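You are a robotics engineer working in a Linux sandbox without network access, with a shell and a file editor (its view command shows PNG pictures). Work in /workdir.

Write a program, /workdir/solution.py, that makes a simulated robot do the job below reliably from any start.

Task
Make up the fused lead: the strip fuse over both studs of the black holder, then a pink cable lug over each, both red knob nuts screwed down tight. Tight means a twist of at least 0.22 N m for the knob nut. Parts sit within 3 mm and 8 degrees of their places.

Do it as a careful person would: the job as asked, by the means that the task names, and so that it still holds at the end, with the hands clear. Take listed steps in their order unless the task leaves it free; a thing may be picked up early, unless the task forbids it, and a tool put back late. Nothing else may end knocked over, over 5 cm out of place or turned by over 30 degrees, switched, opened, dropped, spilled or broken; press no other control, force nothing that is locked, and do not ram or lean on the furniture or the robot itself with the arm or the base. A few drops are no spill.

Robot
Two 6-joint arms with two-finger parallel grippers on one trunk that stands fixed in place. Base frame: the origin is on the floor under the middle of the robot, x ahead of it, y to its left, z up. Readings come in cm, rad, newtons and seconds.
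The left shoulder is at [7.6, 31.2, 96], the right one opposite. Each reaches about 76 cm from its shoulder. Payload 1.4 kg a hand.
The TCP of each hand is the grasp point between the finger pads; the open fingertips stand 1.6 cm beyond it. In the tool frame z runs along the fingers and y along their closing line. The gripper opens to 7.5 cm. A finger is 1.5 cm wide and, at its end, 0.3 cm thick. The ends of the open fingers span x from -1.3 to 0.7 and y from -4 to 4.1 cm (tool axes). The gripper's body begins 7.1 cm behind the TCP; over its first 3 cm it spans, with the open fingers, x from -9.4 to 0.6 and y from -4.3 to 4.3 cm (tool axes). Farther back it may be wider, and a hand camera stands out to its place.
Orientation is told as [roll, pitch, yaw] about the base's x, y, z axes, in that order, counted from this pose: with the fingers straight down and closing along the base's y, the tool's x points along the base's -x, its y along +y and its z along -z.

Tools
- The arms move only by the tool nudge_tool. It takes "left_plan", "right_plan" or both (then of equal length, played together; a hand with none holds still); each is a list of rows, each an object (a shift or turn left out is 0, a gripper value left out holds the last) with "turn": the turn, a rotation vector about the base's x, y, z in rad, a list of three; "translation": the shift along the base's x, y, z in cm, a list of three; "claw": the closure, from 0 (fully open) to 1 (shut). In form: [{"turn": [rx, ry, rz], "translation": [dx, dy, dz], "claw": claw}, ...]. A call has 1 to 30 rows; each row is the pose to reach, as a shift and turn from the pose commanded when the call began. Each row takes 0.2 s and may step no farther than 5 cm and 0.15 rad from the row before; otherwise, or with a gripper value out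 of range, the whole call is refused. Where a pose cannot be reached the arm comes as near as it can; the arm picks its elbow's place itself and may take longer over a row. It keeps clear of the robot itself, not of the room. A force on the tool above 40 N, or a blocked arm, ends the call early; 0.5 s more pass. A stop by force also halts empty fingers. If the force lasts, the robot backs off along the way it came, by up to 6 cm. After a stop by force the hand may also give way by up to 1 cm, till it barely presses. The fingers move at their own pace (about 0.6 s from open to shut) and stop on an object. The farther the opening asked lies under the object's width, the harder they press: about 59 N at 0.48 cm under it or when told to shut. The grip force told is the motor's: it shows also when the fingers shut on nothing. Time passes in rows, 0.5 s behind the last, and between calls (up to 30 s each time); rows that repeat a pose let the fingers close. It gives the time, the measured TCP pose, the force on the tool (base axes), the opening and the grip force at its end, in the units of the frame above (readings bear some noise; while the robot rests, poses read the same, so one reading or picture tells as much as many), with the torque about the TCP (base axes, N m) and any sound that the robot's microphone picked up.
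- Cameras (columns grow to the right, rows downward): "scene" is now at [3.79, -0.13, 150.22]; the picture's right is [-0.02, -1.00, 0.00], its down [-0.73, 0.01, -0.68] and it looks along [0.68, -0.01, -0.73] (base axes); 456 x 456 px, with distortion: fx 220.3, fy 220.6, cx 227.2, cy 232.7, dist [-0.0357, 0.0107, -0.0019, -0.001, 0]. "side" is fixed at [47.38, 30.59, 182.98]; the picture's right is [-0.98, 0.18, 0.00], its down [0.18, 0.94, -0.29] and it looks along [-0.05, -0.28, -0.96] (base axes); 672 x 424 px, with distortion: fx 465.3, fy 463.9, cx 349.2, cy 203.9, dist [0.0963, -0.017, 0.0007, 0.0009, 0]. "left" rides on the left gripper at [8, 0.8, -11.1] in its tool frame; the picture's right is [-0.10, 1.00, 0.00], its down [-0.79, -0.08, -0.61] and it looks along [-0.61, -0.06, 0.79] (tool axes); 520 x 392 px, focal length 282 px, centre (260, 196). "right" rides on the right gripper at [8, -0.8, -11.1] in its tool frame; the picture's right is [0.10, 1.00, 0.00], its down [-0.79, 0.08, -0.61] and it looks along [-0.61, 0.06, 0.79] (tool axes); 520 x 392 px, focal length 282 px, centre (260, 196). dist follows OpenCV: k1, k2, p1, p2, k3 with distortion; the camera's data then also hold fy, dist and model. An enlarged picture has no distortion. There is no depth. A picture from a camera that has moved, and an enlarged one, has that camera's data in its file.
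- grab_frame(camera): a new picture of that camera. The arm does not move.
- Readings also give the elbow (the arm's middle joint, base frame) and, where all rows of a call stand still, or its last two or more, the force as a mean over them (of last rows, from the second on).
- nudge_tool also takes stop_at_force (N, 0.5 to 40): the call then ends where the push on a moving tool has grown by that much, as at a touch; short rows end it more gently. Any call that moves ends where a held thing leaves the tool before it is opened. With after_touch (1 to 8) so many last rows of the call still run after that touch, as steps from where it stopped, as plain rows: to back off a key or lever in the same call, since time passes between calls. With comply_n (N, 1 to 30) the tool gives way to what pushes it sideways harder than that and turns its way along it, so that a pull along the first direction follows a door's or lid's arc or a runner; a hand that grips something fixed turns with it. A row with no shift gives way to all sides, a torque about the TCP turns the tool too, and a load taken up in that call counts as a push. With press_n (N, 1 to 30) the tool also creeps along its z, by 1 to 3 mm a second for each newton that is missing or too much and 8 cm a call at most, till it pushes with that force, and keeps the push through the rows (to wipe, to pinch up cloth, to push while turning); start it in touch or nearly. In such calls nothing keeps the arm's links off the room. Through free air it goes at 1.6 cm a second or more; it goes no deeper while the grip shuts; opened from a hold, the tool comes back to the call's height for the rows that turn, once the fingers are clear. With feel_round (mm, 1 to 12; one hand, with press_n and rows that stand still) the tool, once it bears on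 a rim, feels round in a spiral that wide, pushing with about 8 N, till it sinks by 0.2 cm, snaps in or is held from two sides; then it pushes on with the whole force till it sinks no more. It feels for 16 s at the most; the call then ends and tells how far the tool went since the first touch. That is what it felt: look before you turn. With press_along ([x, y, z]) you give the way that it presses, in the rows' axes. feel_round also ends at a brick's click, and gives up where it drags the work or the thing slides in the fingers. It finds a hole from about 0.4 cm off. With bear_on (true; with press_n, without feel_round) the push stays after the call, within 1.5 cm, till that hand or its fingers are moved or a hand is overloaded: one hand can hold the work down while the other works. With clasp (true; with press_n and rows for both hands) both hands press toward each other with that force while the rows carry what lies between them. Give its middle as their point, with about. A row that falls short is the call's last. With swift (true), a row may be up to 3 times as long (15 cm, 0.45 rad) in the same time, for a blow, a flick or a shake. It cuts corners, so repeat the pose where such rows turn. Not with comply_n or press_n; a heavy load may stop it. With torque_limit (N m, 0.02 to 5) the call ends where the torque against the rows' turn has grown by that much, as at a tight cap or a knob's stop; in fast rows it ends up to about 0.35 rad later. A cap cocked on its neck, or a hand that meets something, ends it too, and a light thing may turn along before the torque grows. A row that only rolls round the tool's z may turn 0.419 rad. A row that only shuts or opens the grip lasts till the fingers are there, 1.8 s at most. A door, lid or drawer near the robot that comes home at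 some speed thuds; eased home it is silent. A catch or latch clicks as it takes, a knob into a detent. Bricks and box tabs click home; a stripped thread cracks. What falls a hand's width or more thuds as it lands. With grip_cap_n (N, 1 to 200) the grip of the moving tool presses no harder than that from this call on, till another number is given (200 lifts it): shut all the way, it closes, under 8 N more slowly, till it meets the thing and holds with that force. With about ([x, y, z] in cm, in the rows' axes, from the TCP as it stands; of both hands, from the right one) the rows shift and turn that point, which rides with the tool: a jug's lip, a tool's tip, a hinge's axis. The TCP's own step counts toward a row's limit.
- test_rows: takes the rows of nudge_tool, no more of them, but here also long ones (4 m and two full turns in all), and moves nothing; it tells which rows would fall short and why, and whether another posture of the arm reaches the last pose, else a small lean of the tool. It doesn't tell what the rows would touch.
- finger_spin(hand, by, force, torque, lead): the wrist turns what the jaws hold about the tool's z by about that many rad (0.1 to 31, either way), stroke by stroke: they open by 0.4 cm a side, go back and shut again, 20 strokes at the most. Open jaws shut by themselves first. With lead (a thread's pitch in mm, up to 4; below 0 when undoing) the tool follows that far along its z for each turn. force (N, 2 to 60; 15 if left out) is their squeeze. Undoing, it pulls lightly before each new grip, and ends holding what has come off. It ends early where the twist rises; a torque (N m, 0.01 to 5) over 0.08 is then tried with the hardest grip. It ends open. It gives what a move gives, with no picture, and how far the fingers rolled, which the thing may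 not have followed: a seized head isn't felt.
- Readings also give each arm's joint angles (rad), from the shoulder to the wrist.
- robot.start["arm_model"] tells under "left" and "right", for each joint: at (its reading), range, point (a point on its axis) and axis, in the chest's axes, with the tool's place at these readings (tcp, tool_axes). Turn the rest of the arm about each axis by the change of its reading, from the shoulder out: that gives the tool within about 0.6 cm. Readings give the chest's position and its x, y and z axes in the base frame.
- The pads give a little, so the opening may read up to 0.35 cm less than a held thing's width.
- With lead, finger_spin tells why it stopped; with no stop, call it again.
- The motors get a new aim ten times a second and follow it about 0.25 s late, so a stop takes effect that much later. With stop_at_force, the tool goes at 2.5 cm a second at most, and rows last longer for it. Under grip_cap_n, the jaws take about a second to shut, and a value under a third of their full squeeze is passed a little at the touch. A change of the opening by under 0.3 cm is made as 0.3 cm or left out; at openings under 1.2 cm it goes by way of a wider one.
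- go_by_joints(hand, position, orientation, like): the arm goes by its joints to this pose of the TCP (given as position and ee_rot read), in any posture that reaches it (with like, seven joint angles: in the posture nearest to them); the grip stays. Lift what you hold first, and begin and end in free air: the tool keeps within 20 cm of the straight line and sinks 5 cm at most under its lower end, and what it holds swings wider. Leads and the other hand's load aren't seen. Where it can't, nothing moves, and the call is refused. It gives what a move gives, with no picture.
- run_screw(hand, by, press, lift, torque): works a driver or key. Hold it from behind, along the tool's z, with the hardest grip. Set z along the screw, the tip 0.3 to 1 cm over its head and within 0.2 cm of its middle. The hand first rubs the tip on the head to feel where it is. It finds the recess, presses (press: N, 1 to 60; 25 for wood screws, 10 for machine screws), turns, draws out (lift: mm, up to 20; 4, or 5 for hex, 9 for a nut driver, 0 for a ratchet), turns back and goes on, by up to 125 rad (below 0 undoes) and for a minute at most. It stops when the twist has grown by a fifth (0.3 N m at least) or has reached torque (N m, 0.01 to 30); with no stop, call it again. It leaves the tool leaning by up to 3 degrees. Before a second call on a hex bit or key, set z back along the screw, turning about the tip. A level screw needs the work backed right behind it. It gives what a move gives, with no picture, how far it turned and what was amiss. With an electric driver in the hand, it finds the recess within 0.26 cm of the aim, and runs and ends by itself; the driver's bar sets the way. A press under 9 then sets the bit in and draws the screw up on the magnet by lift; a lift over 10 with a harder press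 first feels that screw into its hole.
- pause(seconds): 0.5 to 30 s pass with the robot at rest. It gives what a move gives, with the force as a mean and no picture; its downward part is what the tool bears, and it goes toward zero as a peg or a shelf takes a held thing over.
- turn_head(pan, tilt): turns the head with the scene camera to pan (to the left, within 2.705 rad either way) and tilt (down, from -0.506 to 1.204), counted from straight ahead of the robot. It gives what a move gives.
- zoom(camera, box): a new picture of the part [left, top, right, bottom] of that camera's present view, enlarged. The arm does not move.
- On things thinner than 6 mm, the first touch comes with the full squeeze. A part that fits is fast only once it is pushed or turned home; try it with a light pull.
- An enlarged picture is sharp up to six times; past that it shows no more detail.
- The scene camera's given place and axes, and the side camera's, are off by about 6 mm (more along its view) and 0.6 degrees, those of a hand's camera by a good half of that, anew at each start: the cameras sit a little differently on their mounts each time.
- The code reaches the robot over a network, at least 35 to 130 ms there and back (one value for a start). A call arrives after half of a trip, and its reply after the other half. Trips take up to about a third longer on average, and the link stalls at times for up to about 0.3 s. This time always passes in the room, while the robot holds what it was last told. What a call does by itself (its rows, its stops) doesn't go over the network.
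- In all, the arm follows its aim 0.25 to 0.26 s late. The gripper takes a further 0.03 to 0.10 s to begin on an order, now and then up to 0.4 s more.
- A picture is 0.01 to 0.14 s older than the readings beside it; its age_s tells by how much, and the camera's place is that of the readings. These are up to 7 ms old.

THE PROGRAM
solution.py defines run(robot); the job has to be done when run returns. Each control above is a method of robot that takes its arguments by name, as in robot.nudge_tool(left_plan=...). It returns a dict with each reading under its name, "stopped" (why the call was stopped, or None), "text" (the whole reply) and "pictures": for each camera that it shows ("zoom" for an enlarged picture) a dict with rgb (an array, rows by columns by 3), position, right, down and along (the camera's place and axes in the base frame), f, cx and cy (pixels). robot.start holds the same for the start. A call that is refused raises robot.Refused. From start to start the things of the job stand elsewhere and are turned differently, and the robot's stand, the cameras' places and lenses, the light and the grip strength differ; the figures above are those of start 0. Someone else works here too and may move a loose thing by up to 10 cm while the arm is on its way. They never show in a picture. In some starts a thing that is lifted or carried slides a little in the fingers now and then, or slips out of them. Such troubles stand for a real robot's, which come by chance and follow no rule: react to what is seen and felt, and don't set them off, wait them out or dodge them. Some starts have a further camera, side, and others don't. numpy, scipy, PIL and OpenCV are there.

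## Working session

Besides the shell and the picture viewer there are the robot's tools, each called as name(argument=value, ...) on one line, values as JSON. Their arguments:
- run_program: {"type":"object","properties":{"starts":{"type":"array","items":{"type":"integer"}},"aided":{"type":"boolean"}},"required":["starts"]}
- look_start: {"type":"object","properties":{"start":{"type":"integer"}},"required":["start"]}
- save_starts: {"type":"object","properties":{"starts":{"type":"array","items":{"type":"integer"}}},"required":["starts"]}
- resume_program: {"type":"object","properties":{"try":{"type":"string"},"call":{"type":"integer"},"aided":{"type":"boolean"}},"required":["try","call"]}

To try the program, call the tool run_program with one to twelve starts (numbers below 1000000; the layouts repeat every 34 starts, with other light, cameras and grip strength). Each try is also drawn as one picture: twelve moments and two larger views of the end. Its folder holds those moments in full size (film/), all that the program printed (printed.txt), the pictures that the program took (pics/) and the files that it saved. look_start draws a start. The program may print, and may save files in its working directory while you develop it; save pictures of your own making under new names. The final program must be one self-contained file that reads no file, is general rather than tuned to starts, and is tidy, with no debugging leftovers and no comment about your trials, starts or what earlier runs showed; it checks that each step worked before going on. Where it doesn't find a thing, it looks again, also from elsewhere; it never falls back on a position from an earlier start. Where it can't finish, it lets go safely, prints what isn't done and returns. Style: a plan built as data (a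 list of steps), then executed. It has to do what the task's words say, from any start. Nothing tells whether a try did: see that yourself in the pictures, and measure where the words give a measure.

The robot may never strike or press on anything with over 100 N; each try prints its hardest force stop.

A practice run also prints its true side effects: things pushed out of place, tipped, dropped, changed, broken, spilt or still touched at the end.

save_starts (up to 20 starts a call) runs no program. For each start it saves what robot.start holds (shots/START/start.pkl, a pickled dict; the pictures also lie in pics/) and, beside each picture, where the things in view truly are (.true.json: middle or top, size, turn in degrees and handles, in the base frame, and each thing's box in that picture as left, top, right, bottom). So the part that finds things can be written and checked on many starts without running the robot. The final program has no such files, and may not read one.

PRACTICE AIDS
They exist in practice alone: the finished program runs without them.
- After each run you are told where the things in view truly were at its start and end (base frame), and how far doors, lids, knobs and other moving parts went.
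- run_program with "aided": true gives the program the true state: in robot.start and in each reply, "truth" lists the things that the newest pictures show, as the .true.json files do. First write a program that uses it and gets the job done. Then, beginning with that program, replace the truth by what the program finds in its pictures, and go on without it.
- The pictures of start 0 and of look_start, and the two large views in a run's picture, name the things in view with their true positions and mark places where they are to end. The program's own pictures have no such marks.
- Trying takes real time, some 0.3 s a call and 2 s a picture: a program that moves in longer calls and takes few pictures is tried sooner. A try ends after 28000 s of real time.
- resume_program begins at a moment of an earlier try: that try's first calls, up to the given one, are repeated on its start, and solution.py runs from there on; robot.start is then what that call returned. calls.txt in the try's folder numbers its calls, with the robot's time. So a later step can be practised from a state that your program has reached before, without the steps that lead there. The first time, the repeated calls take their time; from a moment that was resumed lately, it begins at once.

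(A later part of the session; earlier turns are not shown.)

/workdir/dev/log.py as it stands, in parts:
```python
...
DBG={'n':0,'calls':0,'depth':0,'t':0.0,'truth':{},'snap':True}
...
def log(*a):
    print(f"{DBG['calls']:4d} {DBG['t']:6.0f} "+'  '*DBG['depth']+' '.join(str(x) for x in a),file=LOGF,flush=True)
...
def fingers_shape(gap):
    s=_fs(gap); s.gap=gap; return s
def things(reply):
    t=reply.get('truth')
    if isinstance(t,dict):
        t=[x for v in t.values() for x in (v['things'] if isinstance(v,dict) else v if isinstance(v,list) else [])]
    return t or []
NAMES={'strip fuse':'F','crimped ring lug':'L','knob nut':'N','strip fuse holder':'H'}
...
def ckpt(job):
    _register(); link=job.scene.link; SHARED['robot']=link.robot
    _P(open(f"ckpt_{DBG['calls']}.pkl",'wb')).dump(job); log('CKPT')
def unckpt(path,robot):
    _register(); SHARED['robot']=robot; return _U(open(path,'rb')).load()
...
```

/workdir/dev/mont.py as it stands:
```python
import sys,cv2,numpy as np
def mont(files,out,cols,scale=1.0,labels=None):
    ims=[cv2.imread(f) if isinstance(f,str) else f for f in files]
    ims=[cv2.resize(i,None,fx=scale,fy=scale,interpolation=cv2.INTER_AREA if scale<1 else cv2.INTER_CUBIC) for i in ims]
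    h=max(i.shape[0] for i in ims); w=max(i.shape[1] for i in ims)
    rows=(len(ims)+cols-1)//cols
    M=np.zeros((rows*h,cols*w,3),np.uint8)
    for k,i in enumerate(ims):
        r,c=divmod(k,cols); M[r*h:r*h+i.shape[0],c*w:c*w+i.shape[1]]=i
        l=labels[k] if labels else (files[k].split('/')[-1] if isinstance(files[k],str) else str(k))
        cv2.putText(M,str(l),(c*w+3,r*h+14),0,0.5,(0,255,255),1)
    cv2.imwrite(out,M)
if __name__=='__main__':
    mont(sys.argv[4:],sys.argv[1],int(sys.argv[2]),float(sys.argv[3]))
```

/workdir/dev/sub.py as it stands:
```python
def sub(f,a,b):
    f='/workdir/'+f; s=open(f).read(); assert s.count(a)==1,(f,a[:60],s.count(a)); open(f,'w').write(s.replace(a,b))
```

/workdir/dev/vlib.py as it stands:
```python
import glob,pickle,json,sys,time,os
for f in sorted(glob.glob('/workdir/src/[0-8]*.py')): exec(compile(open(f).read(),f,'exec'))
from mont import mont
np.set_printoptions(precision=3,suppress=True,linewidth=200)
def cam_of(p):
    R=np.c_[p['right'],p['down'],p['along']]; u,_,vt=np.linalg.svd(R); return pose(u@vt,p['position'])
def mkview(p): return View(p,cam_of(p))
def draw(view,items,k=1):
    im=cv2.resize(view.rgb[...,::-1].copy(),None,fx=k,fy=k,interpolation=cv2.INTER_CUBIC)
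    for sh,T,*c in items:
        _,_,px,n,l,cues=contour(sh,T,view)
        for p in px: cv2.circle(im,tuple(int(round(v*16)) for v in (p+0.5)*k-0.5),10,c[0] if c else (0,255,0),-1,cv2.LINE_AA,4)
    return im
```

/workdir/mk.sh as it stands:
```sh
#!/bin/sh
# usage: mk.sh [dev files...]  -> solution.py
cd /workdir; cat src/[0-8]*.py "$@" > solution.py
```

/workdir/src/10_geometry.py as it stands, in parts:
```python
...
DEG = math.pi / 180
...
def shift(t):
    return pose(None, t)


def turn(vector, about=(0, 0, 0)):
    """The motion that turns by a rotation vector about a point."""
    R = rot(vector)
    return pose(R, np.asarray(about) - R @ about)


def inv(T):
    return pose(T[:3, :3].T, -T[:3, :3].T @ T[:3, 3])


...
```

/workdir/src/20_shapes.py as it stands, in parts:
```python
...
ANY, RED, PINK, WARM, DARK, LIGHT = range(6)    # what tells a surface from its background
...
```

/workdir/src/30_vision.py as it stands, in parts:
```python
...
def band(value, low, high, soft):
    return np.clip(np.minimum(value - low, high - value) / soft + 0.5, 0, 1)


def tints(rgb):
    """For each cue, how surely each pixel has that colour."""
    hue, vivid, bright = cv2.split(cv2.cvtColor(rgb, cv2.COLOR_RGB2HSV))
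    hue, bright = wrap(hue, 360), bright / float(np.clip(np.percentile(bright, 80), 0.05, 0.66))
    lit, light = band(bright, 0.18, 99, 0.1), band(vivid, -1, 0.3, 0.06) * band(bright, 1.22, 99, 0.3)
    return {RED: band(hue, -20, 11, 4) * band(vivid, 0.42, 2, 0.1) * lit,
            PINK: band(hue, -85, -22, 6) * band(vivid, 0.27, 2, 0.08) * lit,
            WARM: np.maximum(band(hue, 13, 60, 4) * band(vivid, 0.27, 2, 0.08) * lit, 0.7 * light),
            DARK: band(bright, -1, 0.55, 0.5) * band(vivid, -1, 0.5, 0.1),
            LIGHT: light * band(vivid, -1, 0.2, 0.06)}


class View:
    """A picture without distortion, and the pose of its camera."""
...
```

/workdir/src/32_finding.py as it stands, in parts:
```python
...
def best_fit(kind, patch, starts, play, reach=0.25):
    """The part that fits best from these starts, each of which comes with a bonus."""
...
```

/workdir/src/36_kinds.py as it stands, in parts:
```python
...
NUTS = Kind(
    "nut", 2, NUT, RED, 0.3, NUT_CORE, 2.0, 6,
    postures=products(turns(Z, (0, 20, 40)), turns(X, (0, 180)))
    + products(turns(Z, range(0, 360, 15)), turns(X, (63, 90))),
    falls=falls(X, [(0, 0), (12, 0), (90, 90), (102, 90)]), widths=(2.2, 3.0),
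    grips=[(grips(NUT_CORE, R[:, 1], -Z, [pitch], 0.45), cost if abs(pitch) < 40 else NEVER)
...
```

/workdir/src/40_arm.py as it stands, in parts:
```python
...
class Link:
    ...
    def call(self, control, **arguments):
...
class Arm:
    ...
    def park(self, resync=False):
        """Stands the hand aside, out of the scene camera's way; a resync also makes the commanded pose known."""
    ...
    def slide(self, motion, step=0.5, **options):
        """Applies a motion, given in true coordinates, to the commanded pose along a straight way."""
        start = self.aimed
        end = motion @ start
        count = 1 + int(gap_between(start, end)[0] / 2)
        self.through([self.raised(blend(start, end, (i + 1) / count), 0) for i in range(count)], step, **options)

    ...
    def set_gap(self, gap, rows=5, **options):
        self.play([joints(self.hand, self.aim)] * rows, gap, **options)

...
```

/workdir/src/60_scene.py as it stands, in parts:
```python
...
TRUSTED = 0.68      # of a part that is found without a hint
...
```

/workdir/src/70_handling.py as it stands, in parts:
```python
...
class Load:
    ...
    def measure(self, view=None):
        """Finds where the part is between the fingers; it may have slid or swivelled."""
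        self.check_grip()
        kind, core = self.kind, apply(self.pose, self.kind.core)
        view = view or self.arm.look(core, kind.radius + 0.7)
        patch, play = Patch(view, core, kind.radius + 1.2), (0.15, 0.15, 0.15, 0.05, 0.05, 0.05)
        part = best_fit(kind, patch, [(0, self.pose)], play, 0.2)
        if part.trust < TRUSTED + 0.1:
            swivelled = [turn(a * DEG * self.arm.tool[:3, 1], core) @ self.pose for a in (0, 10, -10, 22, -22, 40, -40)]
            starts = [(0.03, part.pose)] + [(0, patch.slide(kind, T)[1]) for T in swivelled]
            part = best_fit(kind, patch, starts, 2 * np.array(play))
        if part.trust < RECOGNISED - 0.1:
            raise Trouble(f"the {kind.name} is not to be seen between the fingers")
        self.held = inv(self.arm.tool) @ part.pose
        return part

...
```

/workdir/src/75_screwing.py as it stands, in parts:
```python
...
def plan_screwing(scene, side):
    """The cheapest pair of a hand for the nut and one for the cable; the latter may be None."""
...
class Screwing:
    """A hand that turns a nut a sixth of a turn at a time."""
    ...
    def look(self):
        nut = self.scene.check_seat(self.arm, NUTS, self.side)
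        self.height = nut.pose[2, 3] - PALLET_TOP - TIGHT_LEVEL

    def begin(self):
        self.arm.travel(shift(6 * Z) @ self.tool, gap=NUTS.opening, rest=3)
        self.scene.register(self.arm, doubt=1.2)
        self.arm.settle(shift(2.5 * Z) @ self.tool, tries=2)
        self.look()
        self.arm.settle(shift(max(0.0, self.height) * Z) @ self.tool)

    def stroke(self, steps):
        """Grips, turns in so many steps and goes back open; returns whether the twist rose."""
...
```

run_program(starts=[58,68,73,74], aided=true)

```text
start 58: the program ran to its end; ended at 598 s after 365 calls; force stops 0; side effects: none; picture: runs/023_start58/film.png
truly, at the start (base frame, cm): strip fuse middle [44.5, -17.0, 80.9], turned -90.0 degrees; crimped ring lug middle [36.7, 3.0, 80.0], turned 90.0 degrees; crimped ring lug middle [32.9, -16.2, 80.0], turned 30.0 degrees; knob nut middle [39.3, 20.5, 80.6], turned -43.0 degrees; knob nut middle [27.1, 5.3, 80.6], turned 32.0 degrees; short power cable middle [36.8, 14.0, 79.9]; fused lead pallet middle [37.0, 2.0, 79.1], turned -90.0 degrees; short power cable middle [42.4, -10.6, 79.9]; strip fuse holder middle [42.5, 2.0, 81.3], turned -90.0 degrees; direction switch middle [61.1, 24.1, 82.6], slid to 0.0 (shut 0.0, open 0.9); electric screwdriver middle [61.5, 23.8, 80.2], turned -83.0 degrees
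truly, at the end (base frame, cm): strip fuse middle [42.5, 2.0, 82.2], turned -90.0 degrees; crimped ring lug middle [42.8, -2.8, 82.8], turned -79.0 degrees; crimped ring lug middle [42.6, 6.8, 82.9], turned 89.0 degrees; knob nut middle [42.5, 5.0, 84.1], turned 5.0 degrees; knob nut middle [42.5, -1.1, 84.1], turned -43.0 degrees; strip fuse holder middle [42.5, 2.0, 81.3], turned -90.0 degrees; fused lead pallet middle [37.0, 2.0, 79.1], turned -90.0 degrees; short power cable middle [44.9, -13.5, 81.3]; short power cable middle [42.8, 17.7, 81.0]; electric screwdriver middle [61.5, 23.8, 80.2], turned -83.0 degrees; direction switch middle [61.1, 24.1, 82.6], slid to 0.0 (shut 0.0, open 0.9); screwdriver cord middle [68.6, -16.8, 78.5]; screwdriver trigger middle [63.1, 28.7, 80.2], turned to -0.0 degrees (shut 0.0, open 6.0); wired front panel middle [78.6, 10.5, 79.6], turned -77.0 degrees; torque ring middle [60.0, 33.8, 80.2], turned to -0.0 degrees (shut -60.0, open 60.0); small panel lug middle [73.0, 25.9, 78.2], turned -171.0 degrees
truly, parts that move: direction switch slides from 0 (shut) to 9 (open) mm: 0 at the start, 0 to 0 on the way, 0 at the end; screwdriver trigger turns from 0 (shut) to 6 (open) degrees: -0 at the start, -0 to -0 on the way, -0 at the end; torque ring turns from -60 (shut) to 60 (open) degrees: -0 at the start, -0 to -0 on the way, -0 at the end; screwdriver bit turns from 0 (shut) to 360 (open) degrees: -0 at the start, -0 to -0 on the way, -0 at the end; air screwdriver bit turns from 0 (shut) to 360 (open) degrees: -0 at the start, -0 to -0 on the way, -0 at the end
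start a nut on the right stud: the nut is not to be seen between the fingers
[calls 365 time 598 real 717]
stopped for dev

start 68: the program ran to its end; ended at 527 s after 327 calls; force stops 0; side effects: none; picture: runs/023_start68/film.png
truly, at the start (base frame, cm): strip fuse middle [54.5, -22.0, 80.9], turned -90.0 degrees; crimped ring lug middle [38.1, -7.9, 80.0], turned -91.0 degrees; crimped ring lug middle [49.1, 17.7, 80.0], turned 128.0 degrees; knob nut middle [59.8, 31.5, 79.2], turned 141.0 degrees; knob nut middle [39.0, 9.7, 80.6], turned 112.0 degrees; short power cable middle [37.9, -19.0, 79.9]; fused lead pallet middle [47.0, -3.0, 79.1], turned -90.0 degrees; strip fuse holder middle [52.5, -3.0, 81.3], turned -90.0 degrees; short power cable middle [42.3, 26.4, 79.9]
truly, at the end (base frame, cm): strip fuse middle [52.6, -3.1, 82.2], turned -90.0 degrees; crimped ring lug middle [52.5, -7.9, 82.8], turned -90.0 degrees; crimped ring lug middle [54.0, 1.0, 82.4], turned 37.0 degrees; knob nut middle [52.5, -6.1, 84.1], turned 89.0 degrees; knob nut middle [52.5, 0.0, 84.1], turned 119.0 degrees; strip fuse holder middle [52.5, -3.0, 81.3], turned -90.0 degrees; fused lead pallet middle [47.0, -3.0, 79.1], turned -90.0 degrees; short power cable middle [52.6, -18.8, 81.2]; short power cable middle [62.5, 7.5, 80.0]; electric screwdriver middle [71.5, 18.8, 80.2], turned -83.0 degrees; direction switch middle [71.1, 19.1, 82.6], slid to 0.0 (shut 0.0, open 0.9); screwdriver cord middle [78.6, -21.8, 78.5]; screwdriver trigger middle [73.1, 23.7, 80.2], turned to -0.0 degrees (shut 0.0, open 6.0); torque ring middle [70.0, 28.8, 80.2], turned to -0.0 degrees (shut -60.0, open 60.0); wired front panel middle [88.6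, 5.5, 79.6], turned -77.0 degrees; small panel lug middle [83.0, 20.9, 78.2], turned -171.0 degrees
truly, parts that move: direction switch slides from 0 (shut) to 9 (open) mm: 0 at the start, 0 to 0 on the way, 0 at the end; torque ring turns from -60 (shut) to 60 (open) degrees: -0 at the start, -0 to -0 on the way, -0 at the end; screwdriver trigger turns from 0 (shut) to 6 (open) degrees: -0 at the start, -0 to -0 on the way, -0 at the end; screwdriver bit turns from 0 (shut) to 360 (open) degrees: -0 at the start, -0 to -0 on the way, -0 at the end; air screwdriver bit turns from 0 (shut) to 360 (open) degrees: -0 at the start, -0 to -0 on the way, -0 at the end
[calls 327 time 527 real 616]
stopped for dev

start 73: the program ran to its end; ended at 369 s after 235 calls; force stops 0; side effects: none; picture: runs/023_start73/film.png
truly, at the start (base frame, cm): strip fuse middle [44.5, -27.0, 80.9], turned -90.0 degrees; crimped ring lug middle [22.9, -13.7, 79.6], turned -65.0 degrees; crimped ring lug middle [35.1, -7.3, 80.0], turned 89.0 degrees; knob nut middle [38.0, 11.1, 80.6], turned 46.0 degrees; knob nut middle [30.7, -0.1, 80.6], turned -122.0 degrees; short power cable middle [27.7, -23.7, 79.8]; short power cable middle [35.2, 3.7, 79.9]; fused lead pallet middle [37.0, -8.0, 79.1], turned -90.0 degrees; strip fuse holder middle [42.5, -8.0, 81.3], turned -90.0 degrees; direction switch middle [61.1, 14.1, 82.6], slid to 0.0 (shut 0.0, open 0.9); electric screwdriver middle [61.5, 13.8, 80.2], turned -83.0 degrees; torque ring middle [60.0, 23.8, 80.2], turned to -0.0 degrees (shut -60.0, open 60.0); screwdriver trigger middle [63.1, 18.7, 80.2], turned to -0.0 degrees (shut 0.0, open 6.0); screwdriver cord middle [68.6, -26.8,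 78.5]; screwdriver bit middle [59.5, 27.9, 80.2], turned to -0.0 degrees (shut 0.0, open 360.0)
truly, at the end (base frame, cm): strip fuse middle [42.6, -8.0, 82.2], turned 90.0 degrees; crimped ring lug middle [22.9, -13.7, 79.6], turned -65.0 degrees; crimped ring lug middle [42.6, -3.2, 82.9], turned 88.0 degrees; knob nut middle [28.2, -11.1, 80.6], turned 29.0 degrees; knob nut middle [30.7, -0.1, 80.6], turned -122.0 degrees; short power cable middle [27.7, -23.7, 79.8]
truly, parts that move: direction switch slides from 0 (shut) to 9 (open) mm: 0 at the start, 0 to 0 on the way, 0 at the end; torque ring turns from -60 (shut) to 60 (open) degrees: -0 at the start, -0 to -0 on the way, -0 at the end; screwdriver trigger turns from 0 (shut) to 6 (open) degrees: -0 at the start, -0 to -0 on the way, -0 at the end; screwdriver bit turns from 0 (shut) to 360 (open) degrees: -0 at the start, -0 to -0 on the way, -0 at the end; air screwdriver bit turns from 0 (shut) to 360 (open) degrees: -0 at the start, -0 to -0 on the way, -0 at the end
put a lug over the right stud: the right arm was stopped: right hand out of reach, approached as far as the arm can
put a lug over the right stud: the right arm was stopped: right hand out of reach, approached as far as the arm can
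put a lug over the right stud: the right arm was stopped: right hand out of reach, approached as far as the arm can
put a lug over the right stud: the right arm was stopped: right hand out of reach, approached as far as the arm can
put a lug over the right stud: the right arm was stopped: right hand out of reach, approached as far as the arm can
put a lug over the right stud: the right arm was stopped: right hand out of reach, approached as far as the arm can
Not done: put a lug over the right stud; start a nut on the left stud; start a nut on the right stud; screw the left nut down tight; screw the right nut down tight
[calls 235 time 369 real 377]

start 74: the program ran to its end; ended at 576 s after 350 calls; force stops 0; side effects: none; picture: runs/023_start74/film.png
truly, at the start (base frame, cm): strip fuse middle [39.5, -27.0, 80.9], turned -90.0 degrees; crimped ring lug middle [20.1, -12.7, 80.0], turned 4.0 degrees; crimped ring lug middle [44.0, 2.0, 80.0], turned 112.0 degrees; knob nut middle [34.0, 4.7, 80.6], turned -132.0 degrees; knob nut middle [41.0, 19.3, 80.6], turned 150.0 degrees; short power cable middle [30.9, -13.0, 81.1]; strip fuse holder middle [37.5, -8.0, 81.3], turned -90.0 degrees; fused lead pallet middle [32.0, -8.0, 79.1], turned -90.0 degrees; short power cable middle [39.8, 12.2, 79.9]; direction switch middle [56.1, 14.1, 82.6], slid to 0.0 (shut 0.0, open 0.9); electric screwdriver middle [56.5, 13.8, 80.2], turned -83.0 degrees; torque ring middle [55.0, 23.8, 80.2], turned to -0.0 degrees (shut -60.0, open 60.0); screwdriver trigger middle [58.1, 18.7, 80.2], turned to -0.0 degrees (shut 0.0, open 6.0); screwdriver bit middle [54.5, 27.9, 80.2], turned to -0.0 degrees (shut 0.0, open 360.0); screwdriver cord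 middle [63.6, -26.8, 78.5]; air screwdriver bit middle [60.5, 25.1, 78.8], turned to -0.0 degrees (shut 0.0, open 360.0)
truly, at the end (base frame, cm): strip fuse middle [37.4, -7.9, 82.2], turned -90.0 degrees; crimped ring lug middle [36.9, -12.7, 82.9], turned -108.0 degrees; crimped ring lug middle [37.4, -3.1, 82.9], turned 89.0 degrees; knob nut middle [37.5, -4.9, 84.1], turned -65.0 degrees; knob nut middle [37.5, -11.0, 84.1], turned 162.0 degrees; strip fuse holder middle [37.5, -8.0, 81.3], turned -90.0 degrees; fused lead pallet middle [32.0, -8.0, 79.1], turned -90.0 degrees; short power cable middle [32.5, -22.5, 80.9]; short power cable middle [37.7, 7.7, 81.0]; electric screwdriver middle [56.5, 13.8, 80.2], turned -83.0 degrees; direction switch middle [56.1, 14.1, 82.6], slid to 0.0 (shut 0.0, open 0.9); screwdriver cord middle [63.6, -26.8, 78.5]; wired front panel middle [73.6, 0.5, 79.6], turned -77.0 degrees
truly, parts that move: direction switch slides from 0 (shut) to 9 (open) mm: 0 at the start, 0 to 0 on the way, 0 at the end; torque ring turns from -60 (shut) to 60 (open) degrees: -0 at the start, -0 to -0 on the way, -0 at the end; screwdriver trigger turns from 0 (shut) to 6 (open) degrees: -0 at the start, -0 to -0 on the way, -0 at the end; screwdriver bit turns from 0 (shut) to 360 (open) degrees: -0 at the start, -0 to -0 on the way, -0 at the end; air screwdriver bit turns from 0 (shut) to 360 (open) degrees: -0 at the start, -0 to -0 on the way, -0 at the end
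[calls 350 time 576 real 675]
stopped for dev
```

```bash
cd /workdir/runs && grep -n "STOP\|TROUBLE\|next_move\|SOUND" 023_start73/log.txt | head -12 | cut -c1-330; echo; grep -n -B12 -A3 "TROUBLE" 023_start58/log.txt | cut -c1-200; echo; grep "next_move\|truth\|STOP\|SOUND" 023_start68/log.txt | cut -c1-200
```

```text
19:  27     46   next_move -> fuse right from [ 43.8 -26.4  82. ] lean1 side-0 x-89body FIT [41.64 -7.52 83.49] lean0 side0 x90body c0.9
66:  65    106   next_move -> nut left from [36.99 11.32 82.35] lean1 side-0 x45cam REST [ 27.66 -11.58  82.37] lean0 side0 x30body c2.4
88:  93    152   next_move -> lug right from [34.31 -5.75 81.27] lean12 side3 x90cam FIT [41.61 -1.59 83.68] lean10 side0 x90cam c0.4
149: 156    249   next_move -> lug right from [ 22.78 -15.18  79.98] lean28 side24 x-59body FIT [ 41.93 -13.89  83.65] lean16 side-12 x-92body c2.5
154: 160    260     STOP nudge_tool None [('right hand out of reach, approached as far as the arm can', "row 1 (row 1: the arm would meet the robot's body; short by 0.4 cm and 0.017 rad)")]
155: 160    260     TROUBLE in settle : the right arm was stopped: right hand out of reach, approached as far as the arm can
166: 171    270   next_move -> lug right from [ 22.8  -15.18  79.96] lean27 side24 x-59body FIT [ 41.93 -13.89  83.65] lean16 side-12 x-92body c2.4
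171: 174    280     STOP nudge_tool None [('right hand out of reach, approached as far as the arm can', "row 1 (row 1: the arm would meet the robot's body; short by 0.7 cm and 0.052 rad)")]
172: 174    280     TROUBLE in settle : the right arm was stopped: right hand out of reach, approached as far as the arm can
183: 185    290   next_move -> lug right from [ 22.78 -15.18  79.98] lean27 side24 x-59body FIT [ 41.93 -13.89  83.65] lean16 side-12 x-92body c2.5
188: 188    300     STOP nudge_tool None [('right hand out of reach, approached as far as the arm can', "row 1 (row 1: the arm would meet the robot's body; short by 0.6 cm and 0.035 rad)")]
189: 188    300     TROUBLE in settle : the right arm was stopped: right hand out of reach, approached as far as the arm can

297- 294    486       measure -> gap 2.56 slip [ 0.23 -1.31  0.55] [-34.83 -17.25   9.84]
298- 294    486       off_seat -> [1.11 0.96]
299- 300    497       settle -> right miss [ 0.01 -0.06 -0.04] 0.2
300- 301    497       find_holder -> d120 m0.45 shown32 d[0.06 0.19 0.07] [-0.72  0.22 -0.08]
301- 301    497       best_fit -> d121 nut [44.47 -1.96 83.73] y-45 t2 tr0.29 ERR[-1.01 -1.25 -0.77] true y-46 t38
302- 301    497       best_fit -> d122 nut [43.71  0.48 83.56] y-41 t8 tr0.60 ERR[-1.72  1.3  -0.95] true y-46 t38
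303- 301    497       measure -> gap 2.56 slip [-2.   -0.85 -0.96] [-43.54 -20.11  14.18]
304- 301    497       off_seat -> [2.23 0.59]
305- 305    504       settle -> right miss [-0.07  0.    0.02] 0.2
306- 306    504       find_holder -> d123 m0.54 shown35 d[-0.    0.12 -0.07] [0.83 0.62 0.12]
307- 306    504       best_fit -> d124 nut [44.34 -1.76 83.86] y-39 t2 tr0.23 ERR[-1.78  1.05 -0.84] true y-42 t46
308- 306    504       best_fit -> d125 nut [42.9  -6.27 83.93] y-37 t3 tr0.31 ERR[-3.18 -3.45 -0.77] true y-42 t46
309: 306    504       TROUBLE in measure : the nut is not to be seen between the fingers
310- 307    507   lay_down 
311- 310    516     settle -> right miss [0.28 0.16 0.19] 1.1
312- 310    516     release 

  26     44   truth F[54.5,-22.0,80.9]y-90t0 L[38.1,-7.9,80.0]y-91t0 L[49.1,17.7,80.0]y128t0 N[59.8,31.5,79.2]y141t180 N[39.0,9.7,80.6]y112t0
  26     44   next_move -> fuse right from [ 54.78 -21.96  82.35] lean10 side2 x-91body FIT [53.13 -2.83 83.54] lean10 side0 x-91body c1.6
  69    116   truth F[52.6,-3.0,82.2]y-90t0 L[38.1,-7.9,80.0]y-91t0 L[49.1,17.7,80.0]y128t0 N[59.8,31.5,79.2]y141t180 N[39.0,9.7,80.6]y112t0 H[52.5,-3.0,81.3]y-90t0
  77    123   truth F[52.6,-3.0,82.2]y-90t0 L[38.1,-7.9,80.0]y-91t0 L[49.1,17.7,80.0]y128t0 N[59.8,31.5,79.2]y141t180 N[39.0,9.7,80.6]y112t0
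  77    123   next_move -> lug left from [49.17 19.52 81.18] lean1 side-1 x-53cam REST [45.35 13.51 81.28] lean0 side0 x60body c3.1
 108    175   truth F[52.6,-3.0,82.2]y-90t0 L[38.1,-7.9,80.0]y-91t0 L[44.9,14.0,80.0]y-116t0 N[59.8,31.5,79.2]y141t180 N[39.0,9.7,80.6]y112t0
 108    175   next_move -> lug left from [44.96 13.29 81.23] lean11 side-0 x-116body FIT [53.22  3.77 83.68] lean10 side0 x89body c1.0
 166    275   truth F[52.6,-3.0,82.2]y-90t0 L[38.1,-7.9,80.0]y-91t0 L[52.5,1.8,82.9]y90t8 N[59.8,31.5,79.2]y141t180 N[39.0,9.7,80.6]y112t0 H[52.5,-3.0,81.3]y-90t0
 174    282   truth F[52.6,-3.0,82.2]y-90t0 L[38.1,-7.9,80.0]y-91t0 L[52.5,1.8,82.9]y90t8 N[59.8,31.5,79.2]y141t180 N[39.0,9.7,80.6]y112t0
 174    282   next_move -> lug right from [38.51 -9.05 81.21] lean11 side-0 x-92body FIT [53.04 -8.97 83.68] lean10 side0 x-91body c0.7
 203    329   truth F[52.6,-3.0,82.2]y-90t0 L[52.5,-7.9,82.8]y-90t7 L[52.5,1.8,82.9]y90t8 N[59.8,31.5,79.2]y141t180 N[39.0,9.7,80.6]y112t0 H[52.5,-3.0,81.3]y-90t0
 210    336   truth F[52.6,-3.0,82.2]y-90t0 L[52.5,-7.9,82.8]y-90t7 L[52.5,1.8,82.9]y90t8 N[59.8,31.5,79.2]y141t180 N[39.0,9.7,80.6]y112t0
 210    336   next_move -> nut left from [39.22 10.8  82.51] lean26 side1 x-69cam FIT [52.63  0.46 85.81] lean27 side0 x-1cam c1.0
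 240    387   truth F[52.5,-3.1,82.2]y-90t0 L[52.5,-7.9,82.8]y-90t7 L[54.0,1.0,82.4]y37t16 N[59.8,31.5,79.2]y141t180 N[52.5,0.0,84.1]y119t0 H[52.5,-3.0,81.3]y-90t0
 249    395   truth F[52.5,-3.1,82.2]y-90t0 L[52.5,-7.9,82.8]y-90t7 L[54.0,1.0,82.4]y37t16 N[59.8,31.5,79.2]y141t180 N[52.5,0.0,84.1]y119t0
 249    395   next_move -> nut left from [60.64 33.09 79.59] lean44 side2 x-71cam REST [39.56  6.15 81.73] lean33 side0 x60body c9.0
 278    444   truth F[52.5,-3.1,82.2]y-90t0 L[52.5,-7.9,82.8]y-90t7 L[54.0,1.0,82.4]y37t16 N[39.6,6.6,80.6]y17t63 N[52.5,0.0,84.1]y119t0
 278    444   next_move -> nut left from [39.35  6.4  82.31] lean26 side3 x-119body FIT [52.4  -5.52 85.71] lean36 side0 x-11cam c2.0
 327    527   truth F[52.6,-3.1,82.2]y-90t0 L[52.5,-7.9,82.8]y-90t7 L[54.0,1.0,82.4]y37t16 N[52.5,-6.1,84.1]y89t0 N[52.5,0.0,84.1]y119t0 H[52.5,-3.0,81.3]y-90t0
```

```bash
cd /workdir/runs && sed -n 268,297p 023_start58/log.txt | cut -c1-170; echo; awk '$1>=210 && $1<=240' 023_start68/log.txt | grep -v "settle\|find_hold" | cut -c1-170; echo; awk '$1>=108 && $1<=166' 023_start68/log.txt | grep  "best_fit\|off_seat\|slip" | cut -c1-150
```

```text
 262    426   next_move -> nut right from [28.76  4.69 82.57] lean6 side-0 x151cam FIT [44.4  -1.77 85.93] lean9 side0 x60cam c0.4
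 262    426   approach nut right from [28.76  4.69 82.57] lean6 side-0 x151cam FIT [44.4  -1.77 85.93] lean9 side0 x60cam c0.4
 265    438     best_fit -> d107 nut [28.52  5.   79.38] y33 t1 tr0.88 ERR[-0.56  0.27 -0.02] true y32 t0
 265    438   approach -> True
 265    438   pick 
 269    445     settle -> right miss [-0.05  0.04  0.07] 0.3
 270    445     best_fit -> d108 nut [28.75  4.95 79.42] y32 t2 tr0.84 ERR[-0.31  0.2   0.02] true y32 t0
 273    450     settle -> right miss [-0.03  0.04 -0.06] 0.4
 274    451   pick -> gap 2.62 f 60.2
 276    454   best_fit -> d109 nut [28.66  4.53 83.58] y32 t2 tr0.68 ERR[-0.29  0.09 -0.02] true y32 t1
 276    454   best_fit -> d110 nut [28.66  4.53 83.58] y32 t2 tr0.71 ERR[-0.29  0.09 -0.02] true y32 t1
 276    454   measure -> gap 2.62 slip [ 0.02 -0.02  0.02] [ 0.33 -0.05  0.38]
 276    454   put_on 
 277    459     line_up 
 283    469       settle -> right miss [ 0.08 -0.12 -0.1 ] 0.5
 284    469       find_holder -> d111 m0.63 shown65 d[-0.15  0.06 -0.01] [ 0.22 -0.22  0.04]
 284    469       best_fit -> d112 nut [44.76 -1.74 84.74] y-57 t2 tr0.56 ERR[ 0.08  0.06 -0.16] true y-55 t2
 284    469       best_fit -> d113 nut [44.76 -1.73 84.73] y-55 t2 tr0.59 ERR[ 0.08  0.07 -0.17] true y-55 t2
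 284    469       measure -> gap 2.56 slip [-0.04  0.06 -0.03] [-0.63 -0.9   4.74]
 286    473       settle -> right miss [-0.03  0.07  0.05] 0.3
 287    473       find_holder -> d114 m0.58 shown65 d[ 0.02  0.03 -0.02] [-0.04 -0.14  0.02]
 287    473       best_fit -> d115 nut [44.46 -1.59 83.97] y-54 t0 tr0.50 ERR[ 0.06 -0.03 -0.13] true y-55 t1
 287    473       best_fit -> d116 nut [43.86 -3.14 84.06] y-43 t47 tr0.59 ERR[-0.24 -0.75 -0.43] true y-55 t1
 287    473       measure -> gap 2.56 slip [ 0.18 -0.25 -0.49] [-39.36 -28.72   7.61]
 287    473       off_seat -> [1.66 1.09]
 293    486       settle -> right miss [-0.03  0.05  0.13] 0.1
 294    486       find_holder -> d117 m0.49 shown26 d[-0.1  -0.33  0.13] [-0.48  0.26  0.64]
 294    486       best_fit -> d118 nut [44.59 -1.32 83.87] y-43 t3 tr0.38 ERR[ 0.05 -0.14 -0.94] true y-36 t49
 294    486       best_fit -> d119 nut [43.51 -2.12 83.93] y-38 t12 tr0.47 ERR[-0.92 -1.2  -0.9 ] true y-36 t49
 294    486       measure -> gap 2.56 slip [ 0.23 -1.31  0.55] [-34.83 -17.25   9.84]

 210    336     best_fit -> d079 nut [60.93 32.27 80.51] y19 t178 tr0.91 ERR[0.52 0.4  0.11] true y141 t180
 210    336   truth F[52.6,-3.0,82.2]y-90t0 L[52.5,-7.9,82.8]y-90t7 L[52.5,1.8,82.9]y90t8 N[59.8,31.5,79.2]y141t180 N[39.0,9.7,80.6]y112t0
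 210    336   survey -> loose ['nut', 'nut'] seated [('fuse', 0), ('lug', 1), ('lug', -1)]
 210    336   next_move -> nut left from [39.22 10.8  82.51] lean26 side1 x-69cam FIT [52.63  0.46 85.81] lean27 side0 x-1cam c1.0
 210    336   approach nut left from [39.22 10.8  82.51] lean26 side1 x-69cam FIT [52.63  0.46 85.81] lean27 side0 x-1cam c1.0
 212    345     best_fit -> d080 nut [40.06 10.3  79.23] y54 t1 tr0.95 ERR[ 0.42  0.21 -0.17] true y112 t0
 212    345   approach -> True
 212    345   pick 
 217    352     best_fit -> d081 nut [40.04 10.22 79.15] y53 t1 tr0.88 ERR[ 0.4   0.14 -0.25] true y112 t0
 221    357   pick -> gap 2.73 f 59.2
 223    360   best_fit -> d082 nut [38.97 10.76 82.12] y54 t2 tr0.77 ERR[ 0.48  0.05 -0.18] true y112 t3
 223    360   best_fit -> d083 nut [38.97 10.76 82.12] y54 t2 tr0.80 ERR[ 0.48  0.05 -0.18] true y112 t3
 223    360   measure -> gap 2.73 slip [-0.01 -0.03  0.04] [0.14 0.2  0.45]
 223    360   put_on 
 224    364     line_up 
 229    371       best_fit -> d085 nut [52.95  0.45 84.71] y118 t1 tr0.75 ERR[ 0.03  0.06 -0.09] true y178 t1
 229    371       best_fit -> d086 nut [52.95  0.45 84.71] y118 t1 tr0.79 ERR[ 0.03  0.06 -0.09] true y178 t1
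 229    371       measure -> gap 2.73 slip [-0.01 -0.02  0.06] [ 0.12  0.51 -0.16]
 232    375       best_fit -> d088 nut [53.16  0.43 84.06] y119 t0 tr0.75 ERR[ 0.03  0.03 -0.14] true y179 t1
 232    375       best_fit -> d089 nut [53.18  0.43 84.06] y119 t1 tr0.78 ERR[ 0.04  0.03 -0.14] true y179 t1
 232    375       measure -> gap 2.73 slip [-0.04 -0.07  0.03] [ 0.23  0.2  -0.3 ]
 232    375       off_seat -> [0.02 1.09]
 234    378     best_fit -> d091 nut [53.12  0.39 83.09] y119 t1 tr0.71 ERR[-0.02 -0.01 -0.11] true y179 t1
 234    378     best_fit -> d092 nut [53.1   0.39 83.1 ] y118 t0 tr0.74 ERR[-0.04 -0.01 -0.1 ] true y179 t1
 234    378     measure -> gap 2.73 slip [-0.02 -0.03  0.04] [ 0.65 -0.08 -0.92]
 234    378     off_seat -> [0.09 0.13]
 235    381     release 
 239    387   check_seat nut 1
 240    387     best_fit -> d094 nut [53.18  0.47 82.84] y-1 t1 tr0.83 ERR[ 0.07  0.07 -0.06] true y119 t0
 240    387     off_seat -> [ 0.02 -0.13]
 240    387   truth F[52.5,-3.1,82.2]y-90t0 L[52.5,-7.9,82.8]y-90t7 L[54.0,1.0,82.4]y37t16 N[59.8,31.5,79.2]y141t180 N[52.5,0.0,84.1]y119t0 H[52.5,-3.0,81.3]y-90t0
 240    387   check_seat -> [ 0.02 -0.13]
 240    387 CKPT
 240    387 fit ['nut', -1]
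 240    387   survey 

 108    175     best_fit -> d038 nut [60.92 32.27 80.51] y19 t178 tr0.91 ERR[0.52 0.41 0.11] true y141 t180
 111    188     best_fit -> d039 lug [46.37 16.07 79.47] y-116 t2 tr1.04 ERR[0.07 0.08 0.14] true y-116 t0
 116    196     best_fit -> d040 lug [46.41 15.93 79.5 ] y-116 t2 tr0.98 ERR[ 0.1  -0.05  0.18] true y-116 t0
 122    204   best_fit -> d041 lug [45.34 16.55 81.73] y-117 t6 tr0.96 ERR[ 0.07 -0.06  0.11] true y-116 t4
 122    204   measure -> gap 1.15 slip [ 0.16 -0.02 -0.07] [-0.75 -0.14  0.07]
 131    223       best_fit -> d043 lug [53.27  0.34 84.46] y89 t2 tr0.83 ERR[ 0.07  0.04 -0.15] true y90 t1
 131    223       measure -> gap 1.15 slip [ 0.12 -0.    0.03] [ 0.02  1.61 -0.08]
 134    227       best_fit -> d045 lug [53.18  0.46 84.07] y89 t2 tr0.85 ERR[ 0.08  0.06 -0.14] true y90 t1
 134    227       measure -> gap 1.15 slip [0.11 0.   0.06] [ 0.37  3.13 -0.05]
 134    227       off_seat -> [0.02 2.28]
 136    231     best_fit -> d047 lug [53.22  0.34 83.18] y89 t3 tr0.80 ERR[ 0.01  0.06 -0.18] true y90 t2
 136    231     measure -> gap 1.15 slip [0.12 0.01 0.05] [0.53 3.77 0.1 ]
 136    231     off_seat -> [0.12 1.39]
 140    238       best_fit -> d049 lug [53.15  0.46 84.75] y89 t1 tr0.85 ERR[ 0.05  0.05 -0.14] true y90 t3
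 140    238       measure -> gap 1.15 slip [ 0.11 -0.    0.05] [ 0.41  4.69 -0.2 ]
 147    248       best_fit -> d051 lug [53.09  0.26 83.66] y90 t1 tr0.84 ERR[-0.02 -0.07  0.02] true y90 t4
 147    248       measure -> gap 1.15 slip [0.11 0.01 0.08] [1.16 5.47 0.1 ]
 147    248       off_seat -> [0.21 1.88]
 154    258       best_fit -> d053 lug [53.1   0.54 83.77] y89 t2 tr0.84 ERR[ 0.    0.03 -0.03] true y90 t3
 154    258       measure -> gap 1.15 slip [0.09 0.01 0.1 ] [1.66 5.77 0.2 ]
 154    258       off_seat -> [0.12 1.98]
 159    265       best_fit -> d055 lug [53.16  0.42 84.05] y89 t1 tr0.85 ERR[ 0.06  0.11 -0.03] true y90 t4
 159    265       measure -> gap 1.15 slip [0.09 0.   0.12] [ 1.12  5.95 -0.09]
 159    265       off_seat -> [0.03 2.26]
 161    269     best_fit -> d057 lug [53.13  0.33 82.09] y88 t2 tr0.77 ERR[ 0.03  0.02 -0.02] true y90 t4
 161    269     best_fit -> d058 lug [53.11  0.28 82.24] y88 t4 tr0.81 ERR[ 0.02 -0.01  0.08] true y90 t4
 161    269     measure -> gap 1.15 slip [0.04 0.01 0.23] [-0.01  8.   -0.78]
 161    269     off_seat -> [0.18 0.46]
 166    275     best_fit -> d060 lug [53.14  0.48 82.55] y88 t12 tr0.85 ERR[ 0.06  0.15 -0.09] true y90 t8
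 166    275     off_seat -> [0.04 0.76]
```

```bash
cd /workdir/runs && python3 ../dev/mont.py /tmp/m.png 3 1 023_start58/d113*.jpg 023_start58/d115*.jpg 023_start58/d116*.jpg 023_start68/d089*.jpg 023_start68/d092*.jpg 023_start68/d094*.jpg
```

```text
(no output)
```

View /tmp/m.png

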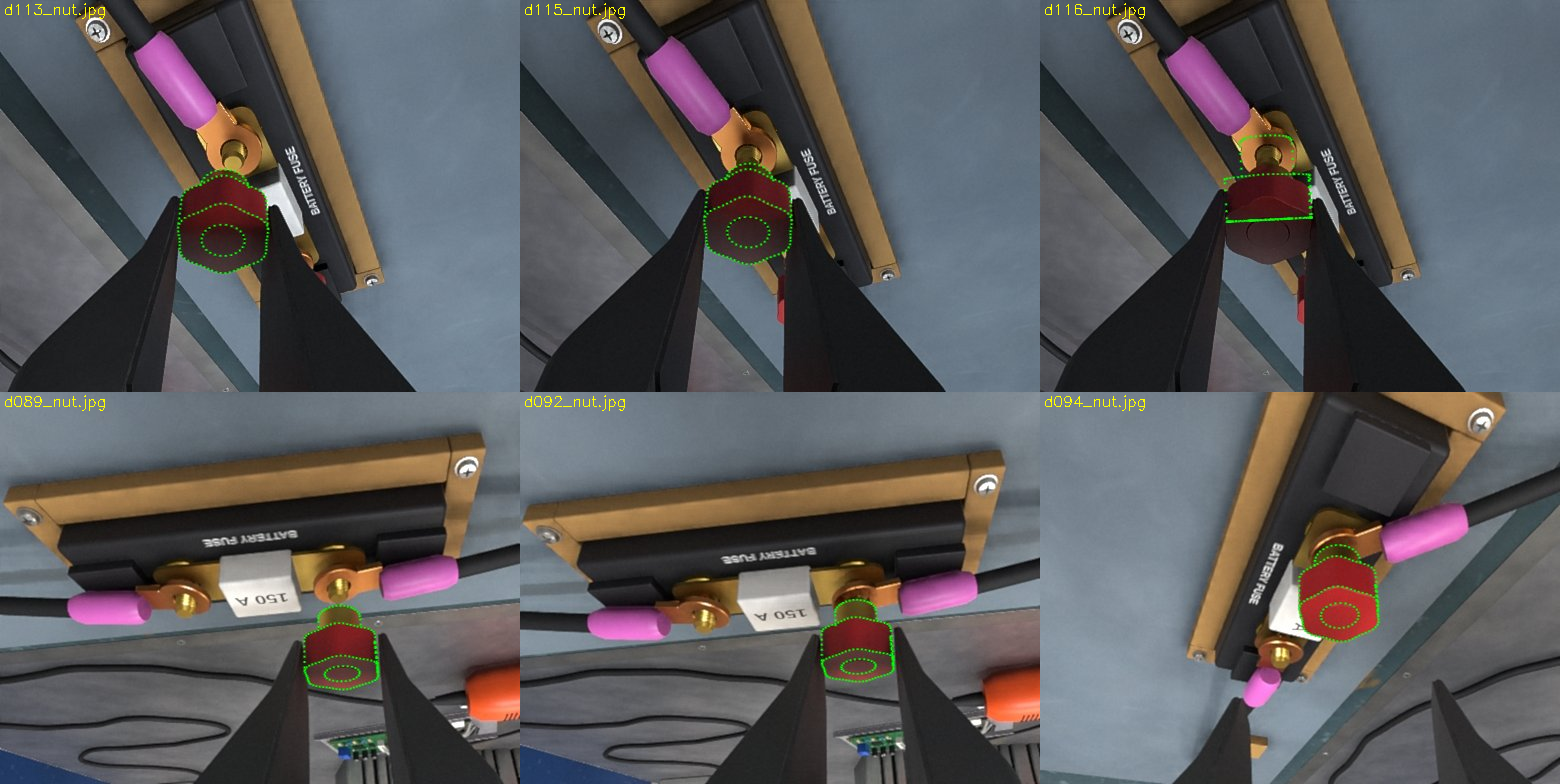

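```bash
cd /workdir && cat >> dev/vlib.py <<'EOF'
def load(f):
    f=glob.glob(f)[0] if '*' in f else f
    D=pickle.load(open(f,'rb')); D['rgb']=cv2.imdecode(D['png'],1); v=View(D,D['camera'])
    v.cover=[(globals()[n] if isinstance(n,str) else fingers_shape(n),T) for n,T in D['cover']]
    return v,D['poses']
EOF
cat > /tmp/a.py <<'EOF'
import sys; sys.path.insert(0,'/workdir/dev')
from vlib import *
v,P=load('runs/023_start58/d115*.pkl')
s=cv2.GaussianBlur(v.rgb.astype(np.float32)/255,(0,0),.8); hsv=cv2.cvtColor(s,cv2.COLOR_RGB2HSV)
for p in [(230,190),(230,215),(230,230),(230,245),(230,255),(210,240),(130,330),(195,300),(280,300),(350,330),(280,200),(150,100),(225,165)]: print(p,hsv[p[1],p[0]],v.rgb[p[1],p[0]])
print(np.percentile(hsv[...,2],80))
EOF
python3 /tmp/a.py
```

```text
(230, 190) [356.962   0.74    0.276] [71 18 21]
(230, 215) [358.766   0.649   0.27 ] [69 25 26]
(230, 230) [354.364   0.384   0.214] [54 33 35]
(230, 245) [355.672   0.275   0.23 ] [58 42 43]
(230, 255) [353.068   0.25    0.272] [70 54 55]
(210, 240) [356.691   0.322   0.226] [59 41 42]
(130, 330) [200.414   0.102   0.107] [24 26 27]
(195, 300) [199.827   0.271   0.312] [58 71 79]
(280, 300) [210.255   0.092   0.118] [27 29 30]
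(350, 330) [235.681   0.071   0.097] [24 23 25]
(280, 200) [259.99    0.022   0.128] [19 18 20]
(150, 100) [294.371   0.188   0.187] [42 35 42]
(225, 165) [16.682  0.734  0.231] [61 29 18]
0.5091818
```

```bash
cd /workdir && python3 - <<'EOF'
import sys; sys.path.insert(0,'dev')
from sub import sub
sub('src/30_vision.py',"return {RED: band(hue, -20, 11, 4) * band(vivid, 0.42, 2, 0.1) * lit,",
"""red = np.maximum(band(hue, -20, 11, 4) * band(vivid, 0.42, 2, 0.1), band(hue, -15, 5, 4) * band(vivid, 0.21, 2, 0.08))
    return {RED: red * lit,""")
sub('src/70_handling.py','''            swivelled = [turn(a * DEG * self.arm.tool[:3, 1], core) @ self.pose for a in (0, 10, -10, 22, -22, 40, -40)]
            starts = [(0.03, part.pose)] + [(0, patch.slide(kind, T)[1]) for T in swivelled]
            part = best_fit(kind, patch, starts, 2 * np.array(play))
''','''            swivelled = [turn(a * DEG * self.arm.tool[:3, 1], core) @ self.arm.tool @ inv(self.grip)
                         for a in (0, 10, -10, 22, -22, 40, -40)]
            other = best_fit(kind, patch, [(0, patch.slide(kind, T)[1]) for T in swivelled], 2 * np.array(play))
            part = other if other.trust > part.trust + 0.1 else part
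''')
sub('src/70_handling.py',"if part.trust < TRUSTED + 0.1:","if part.trust < TRUSTED:")
EOF
cat > dev/y1.py <<'EOF'
RESUME=('023_start58',365)
def tr(job,tag=''):
    link=job.scene.link; r=link.call('grab_frame',camera='side' if 'side' in link.robot.start['pictures'] or 1 else 'scene')
    log(tag,*[f"{NAMES[t['name']]}{t['centre']}y{t['yaw']:.0f}t{t['tilt']}".replace(' ','') for t in things(r) if NAMES.get(t['name']) in('L','N')])
def run(robot):
    job=unckpt(f"/workdir/runs/{RESUME[0]}/ckpt_{RESUME[1]}.pkl",robot); DBG['calls']=RESUME[1]; sc=DBG['scene']=job.scene
    for arm in sc.arms: arm.park()
    r=robot.test_rows(right_plan=[{'translation':[0,20,-10]},{'translation':[0,40,-16]},{'translation':[5,50,-18]},{'translation':[15,50,-10]},{'translation':[-5,50,-10]}]); print(r['text']); print(list(r))
    global CABLE_GRIPS
    CABLE_GRIPS=CABLE_GRIPS[:1]@shift(50*Z)
    for side in (1,-1):
        arm,tool,hold=plan_screwing(sc,side)
        s=Screwing(sc,arm,tool,side); s.begin(); tr(job,'begin')
        for i in range(45):
            t=s.stroke(1 if i<30 else 3); 
            if i<8 or i%3==0 or t: tr(job,i)
            if t: break
        arm.set_gap(NUTS.opening,2); arm.slide(shift(3.5*Z),.8,rest=3); s.look(); ckpt(job); arm.park()
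EOF
./mk.sh dev/log.py dev/y1.py
```

```text
(no output)
```

resume_program(try="023_start58", call=365, aided=true)

```text
start 58: the program ran to its end; ended at 1260 s after 236 calls; force stops 0; side effects: none; picture: runs/024_start58/film.png
truly, at the start (base frame, cm): strip fuse middle [44.5, -17.0, 80.9], turned -90.0 degrees; crimped ring lug middle [36.7, 3.0, 80.0], turned 90.0 degrees; crimped ring lug middle [32.9, -16.2, 80.0], turned 30.0 degrees; knob nut middle [39.3, 20.5, 80.6], turned -43.0 degrees; knob nut middle [27.1, 5.3, 80.6], turned 32.0 degrees; short power cable middle [36.8, 14.0, 79.9]; fused lead pallet middle [37.0, 2.0, 79.1], turned -90.0 degrees; short power cable middle [42.4, -10.6, 79.9]; strip fuse holder middle [42.5, 2.0, 81.3], turned -90.0 degrees; direction switch middle [61.1, 24.1, 82.6], slid to 0.0 (shut 0.0, open 0.9); electric screwdriver middle [61.5, 23.8, 80.2], turned -83.0 degrees
truly, at the end (base frame, cm): strip fuse middle [42.4, 2.0, 82.2], turned -90.0 degrees; crimped ring lug middle [41.1, -0.1, 82.5], turned 144.0 degrees; crimped ring lug middle [44.0, 4.5, 82.5], turned -19.0 degrees; knob nut middle [42.5, 5.0, 83.4], turned 35.0 degrees; knob nut middle [42.5, -1.1, 83.4], turned -8.0 degrees
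truly, parts that move: direction switch slides from 0 (shut) to 9 (open) mm: 0 at the start, 0 to 0 on the way, 0 at the end; screwdriver trigger turns from 0 (shut) to 6 (open) degrees: -0 at the start, -0 to -0 on the way, -0 at the end; torque ring turns from -60 (shut) to 60 (open) degrees: -0 at the start, -0 to -0 on the way, -0 at the end; screwdriver bit turns from 0 (shut) to 360 (open) degrees: -0 at the start, -0 to -0 on the way, 0 at the end; air screwdriver bit turns from 0 (shut) to 360 (open) degrees: -0 at the start, -0 to -0 on the way, -0 at the end
right hand would fall short: row 2, 3, 4, 5 (row 2: the arm would meet the robot's body; short by 18.4 cm and 0.0 rad; no clear posture reaches the last pose from here)
['stopped', 'text', 'right hand would fall short', 'truth', 'pictures']
```

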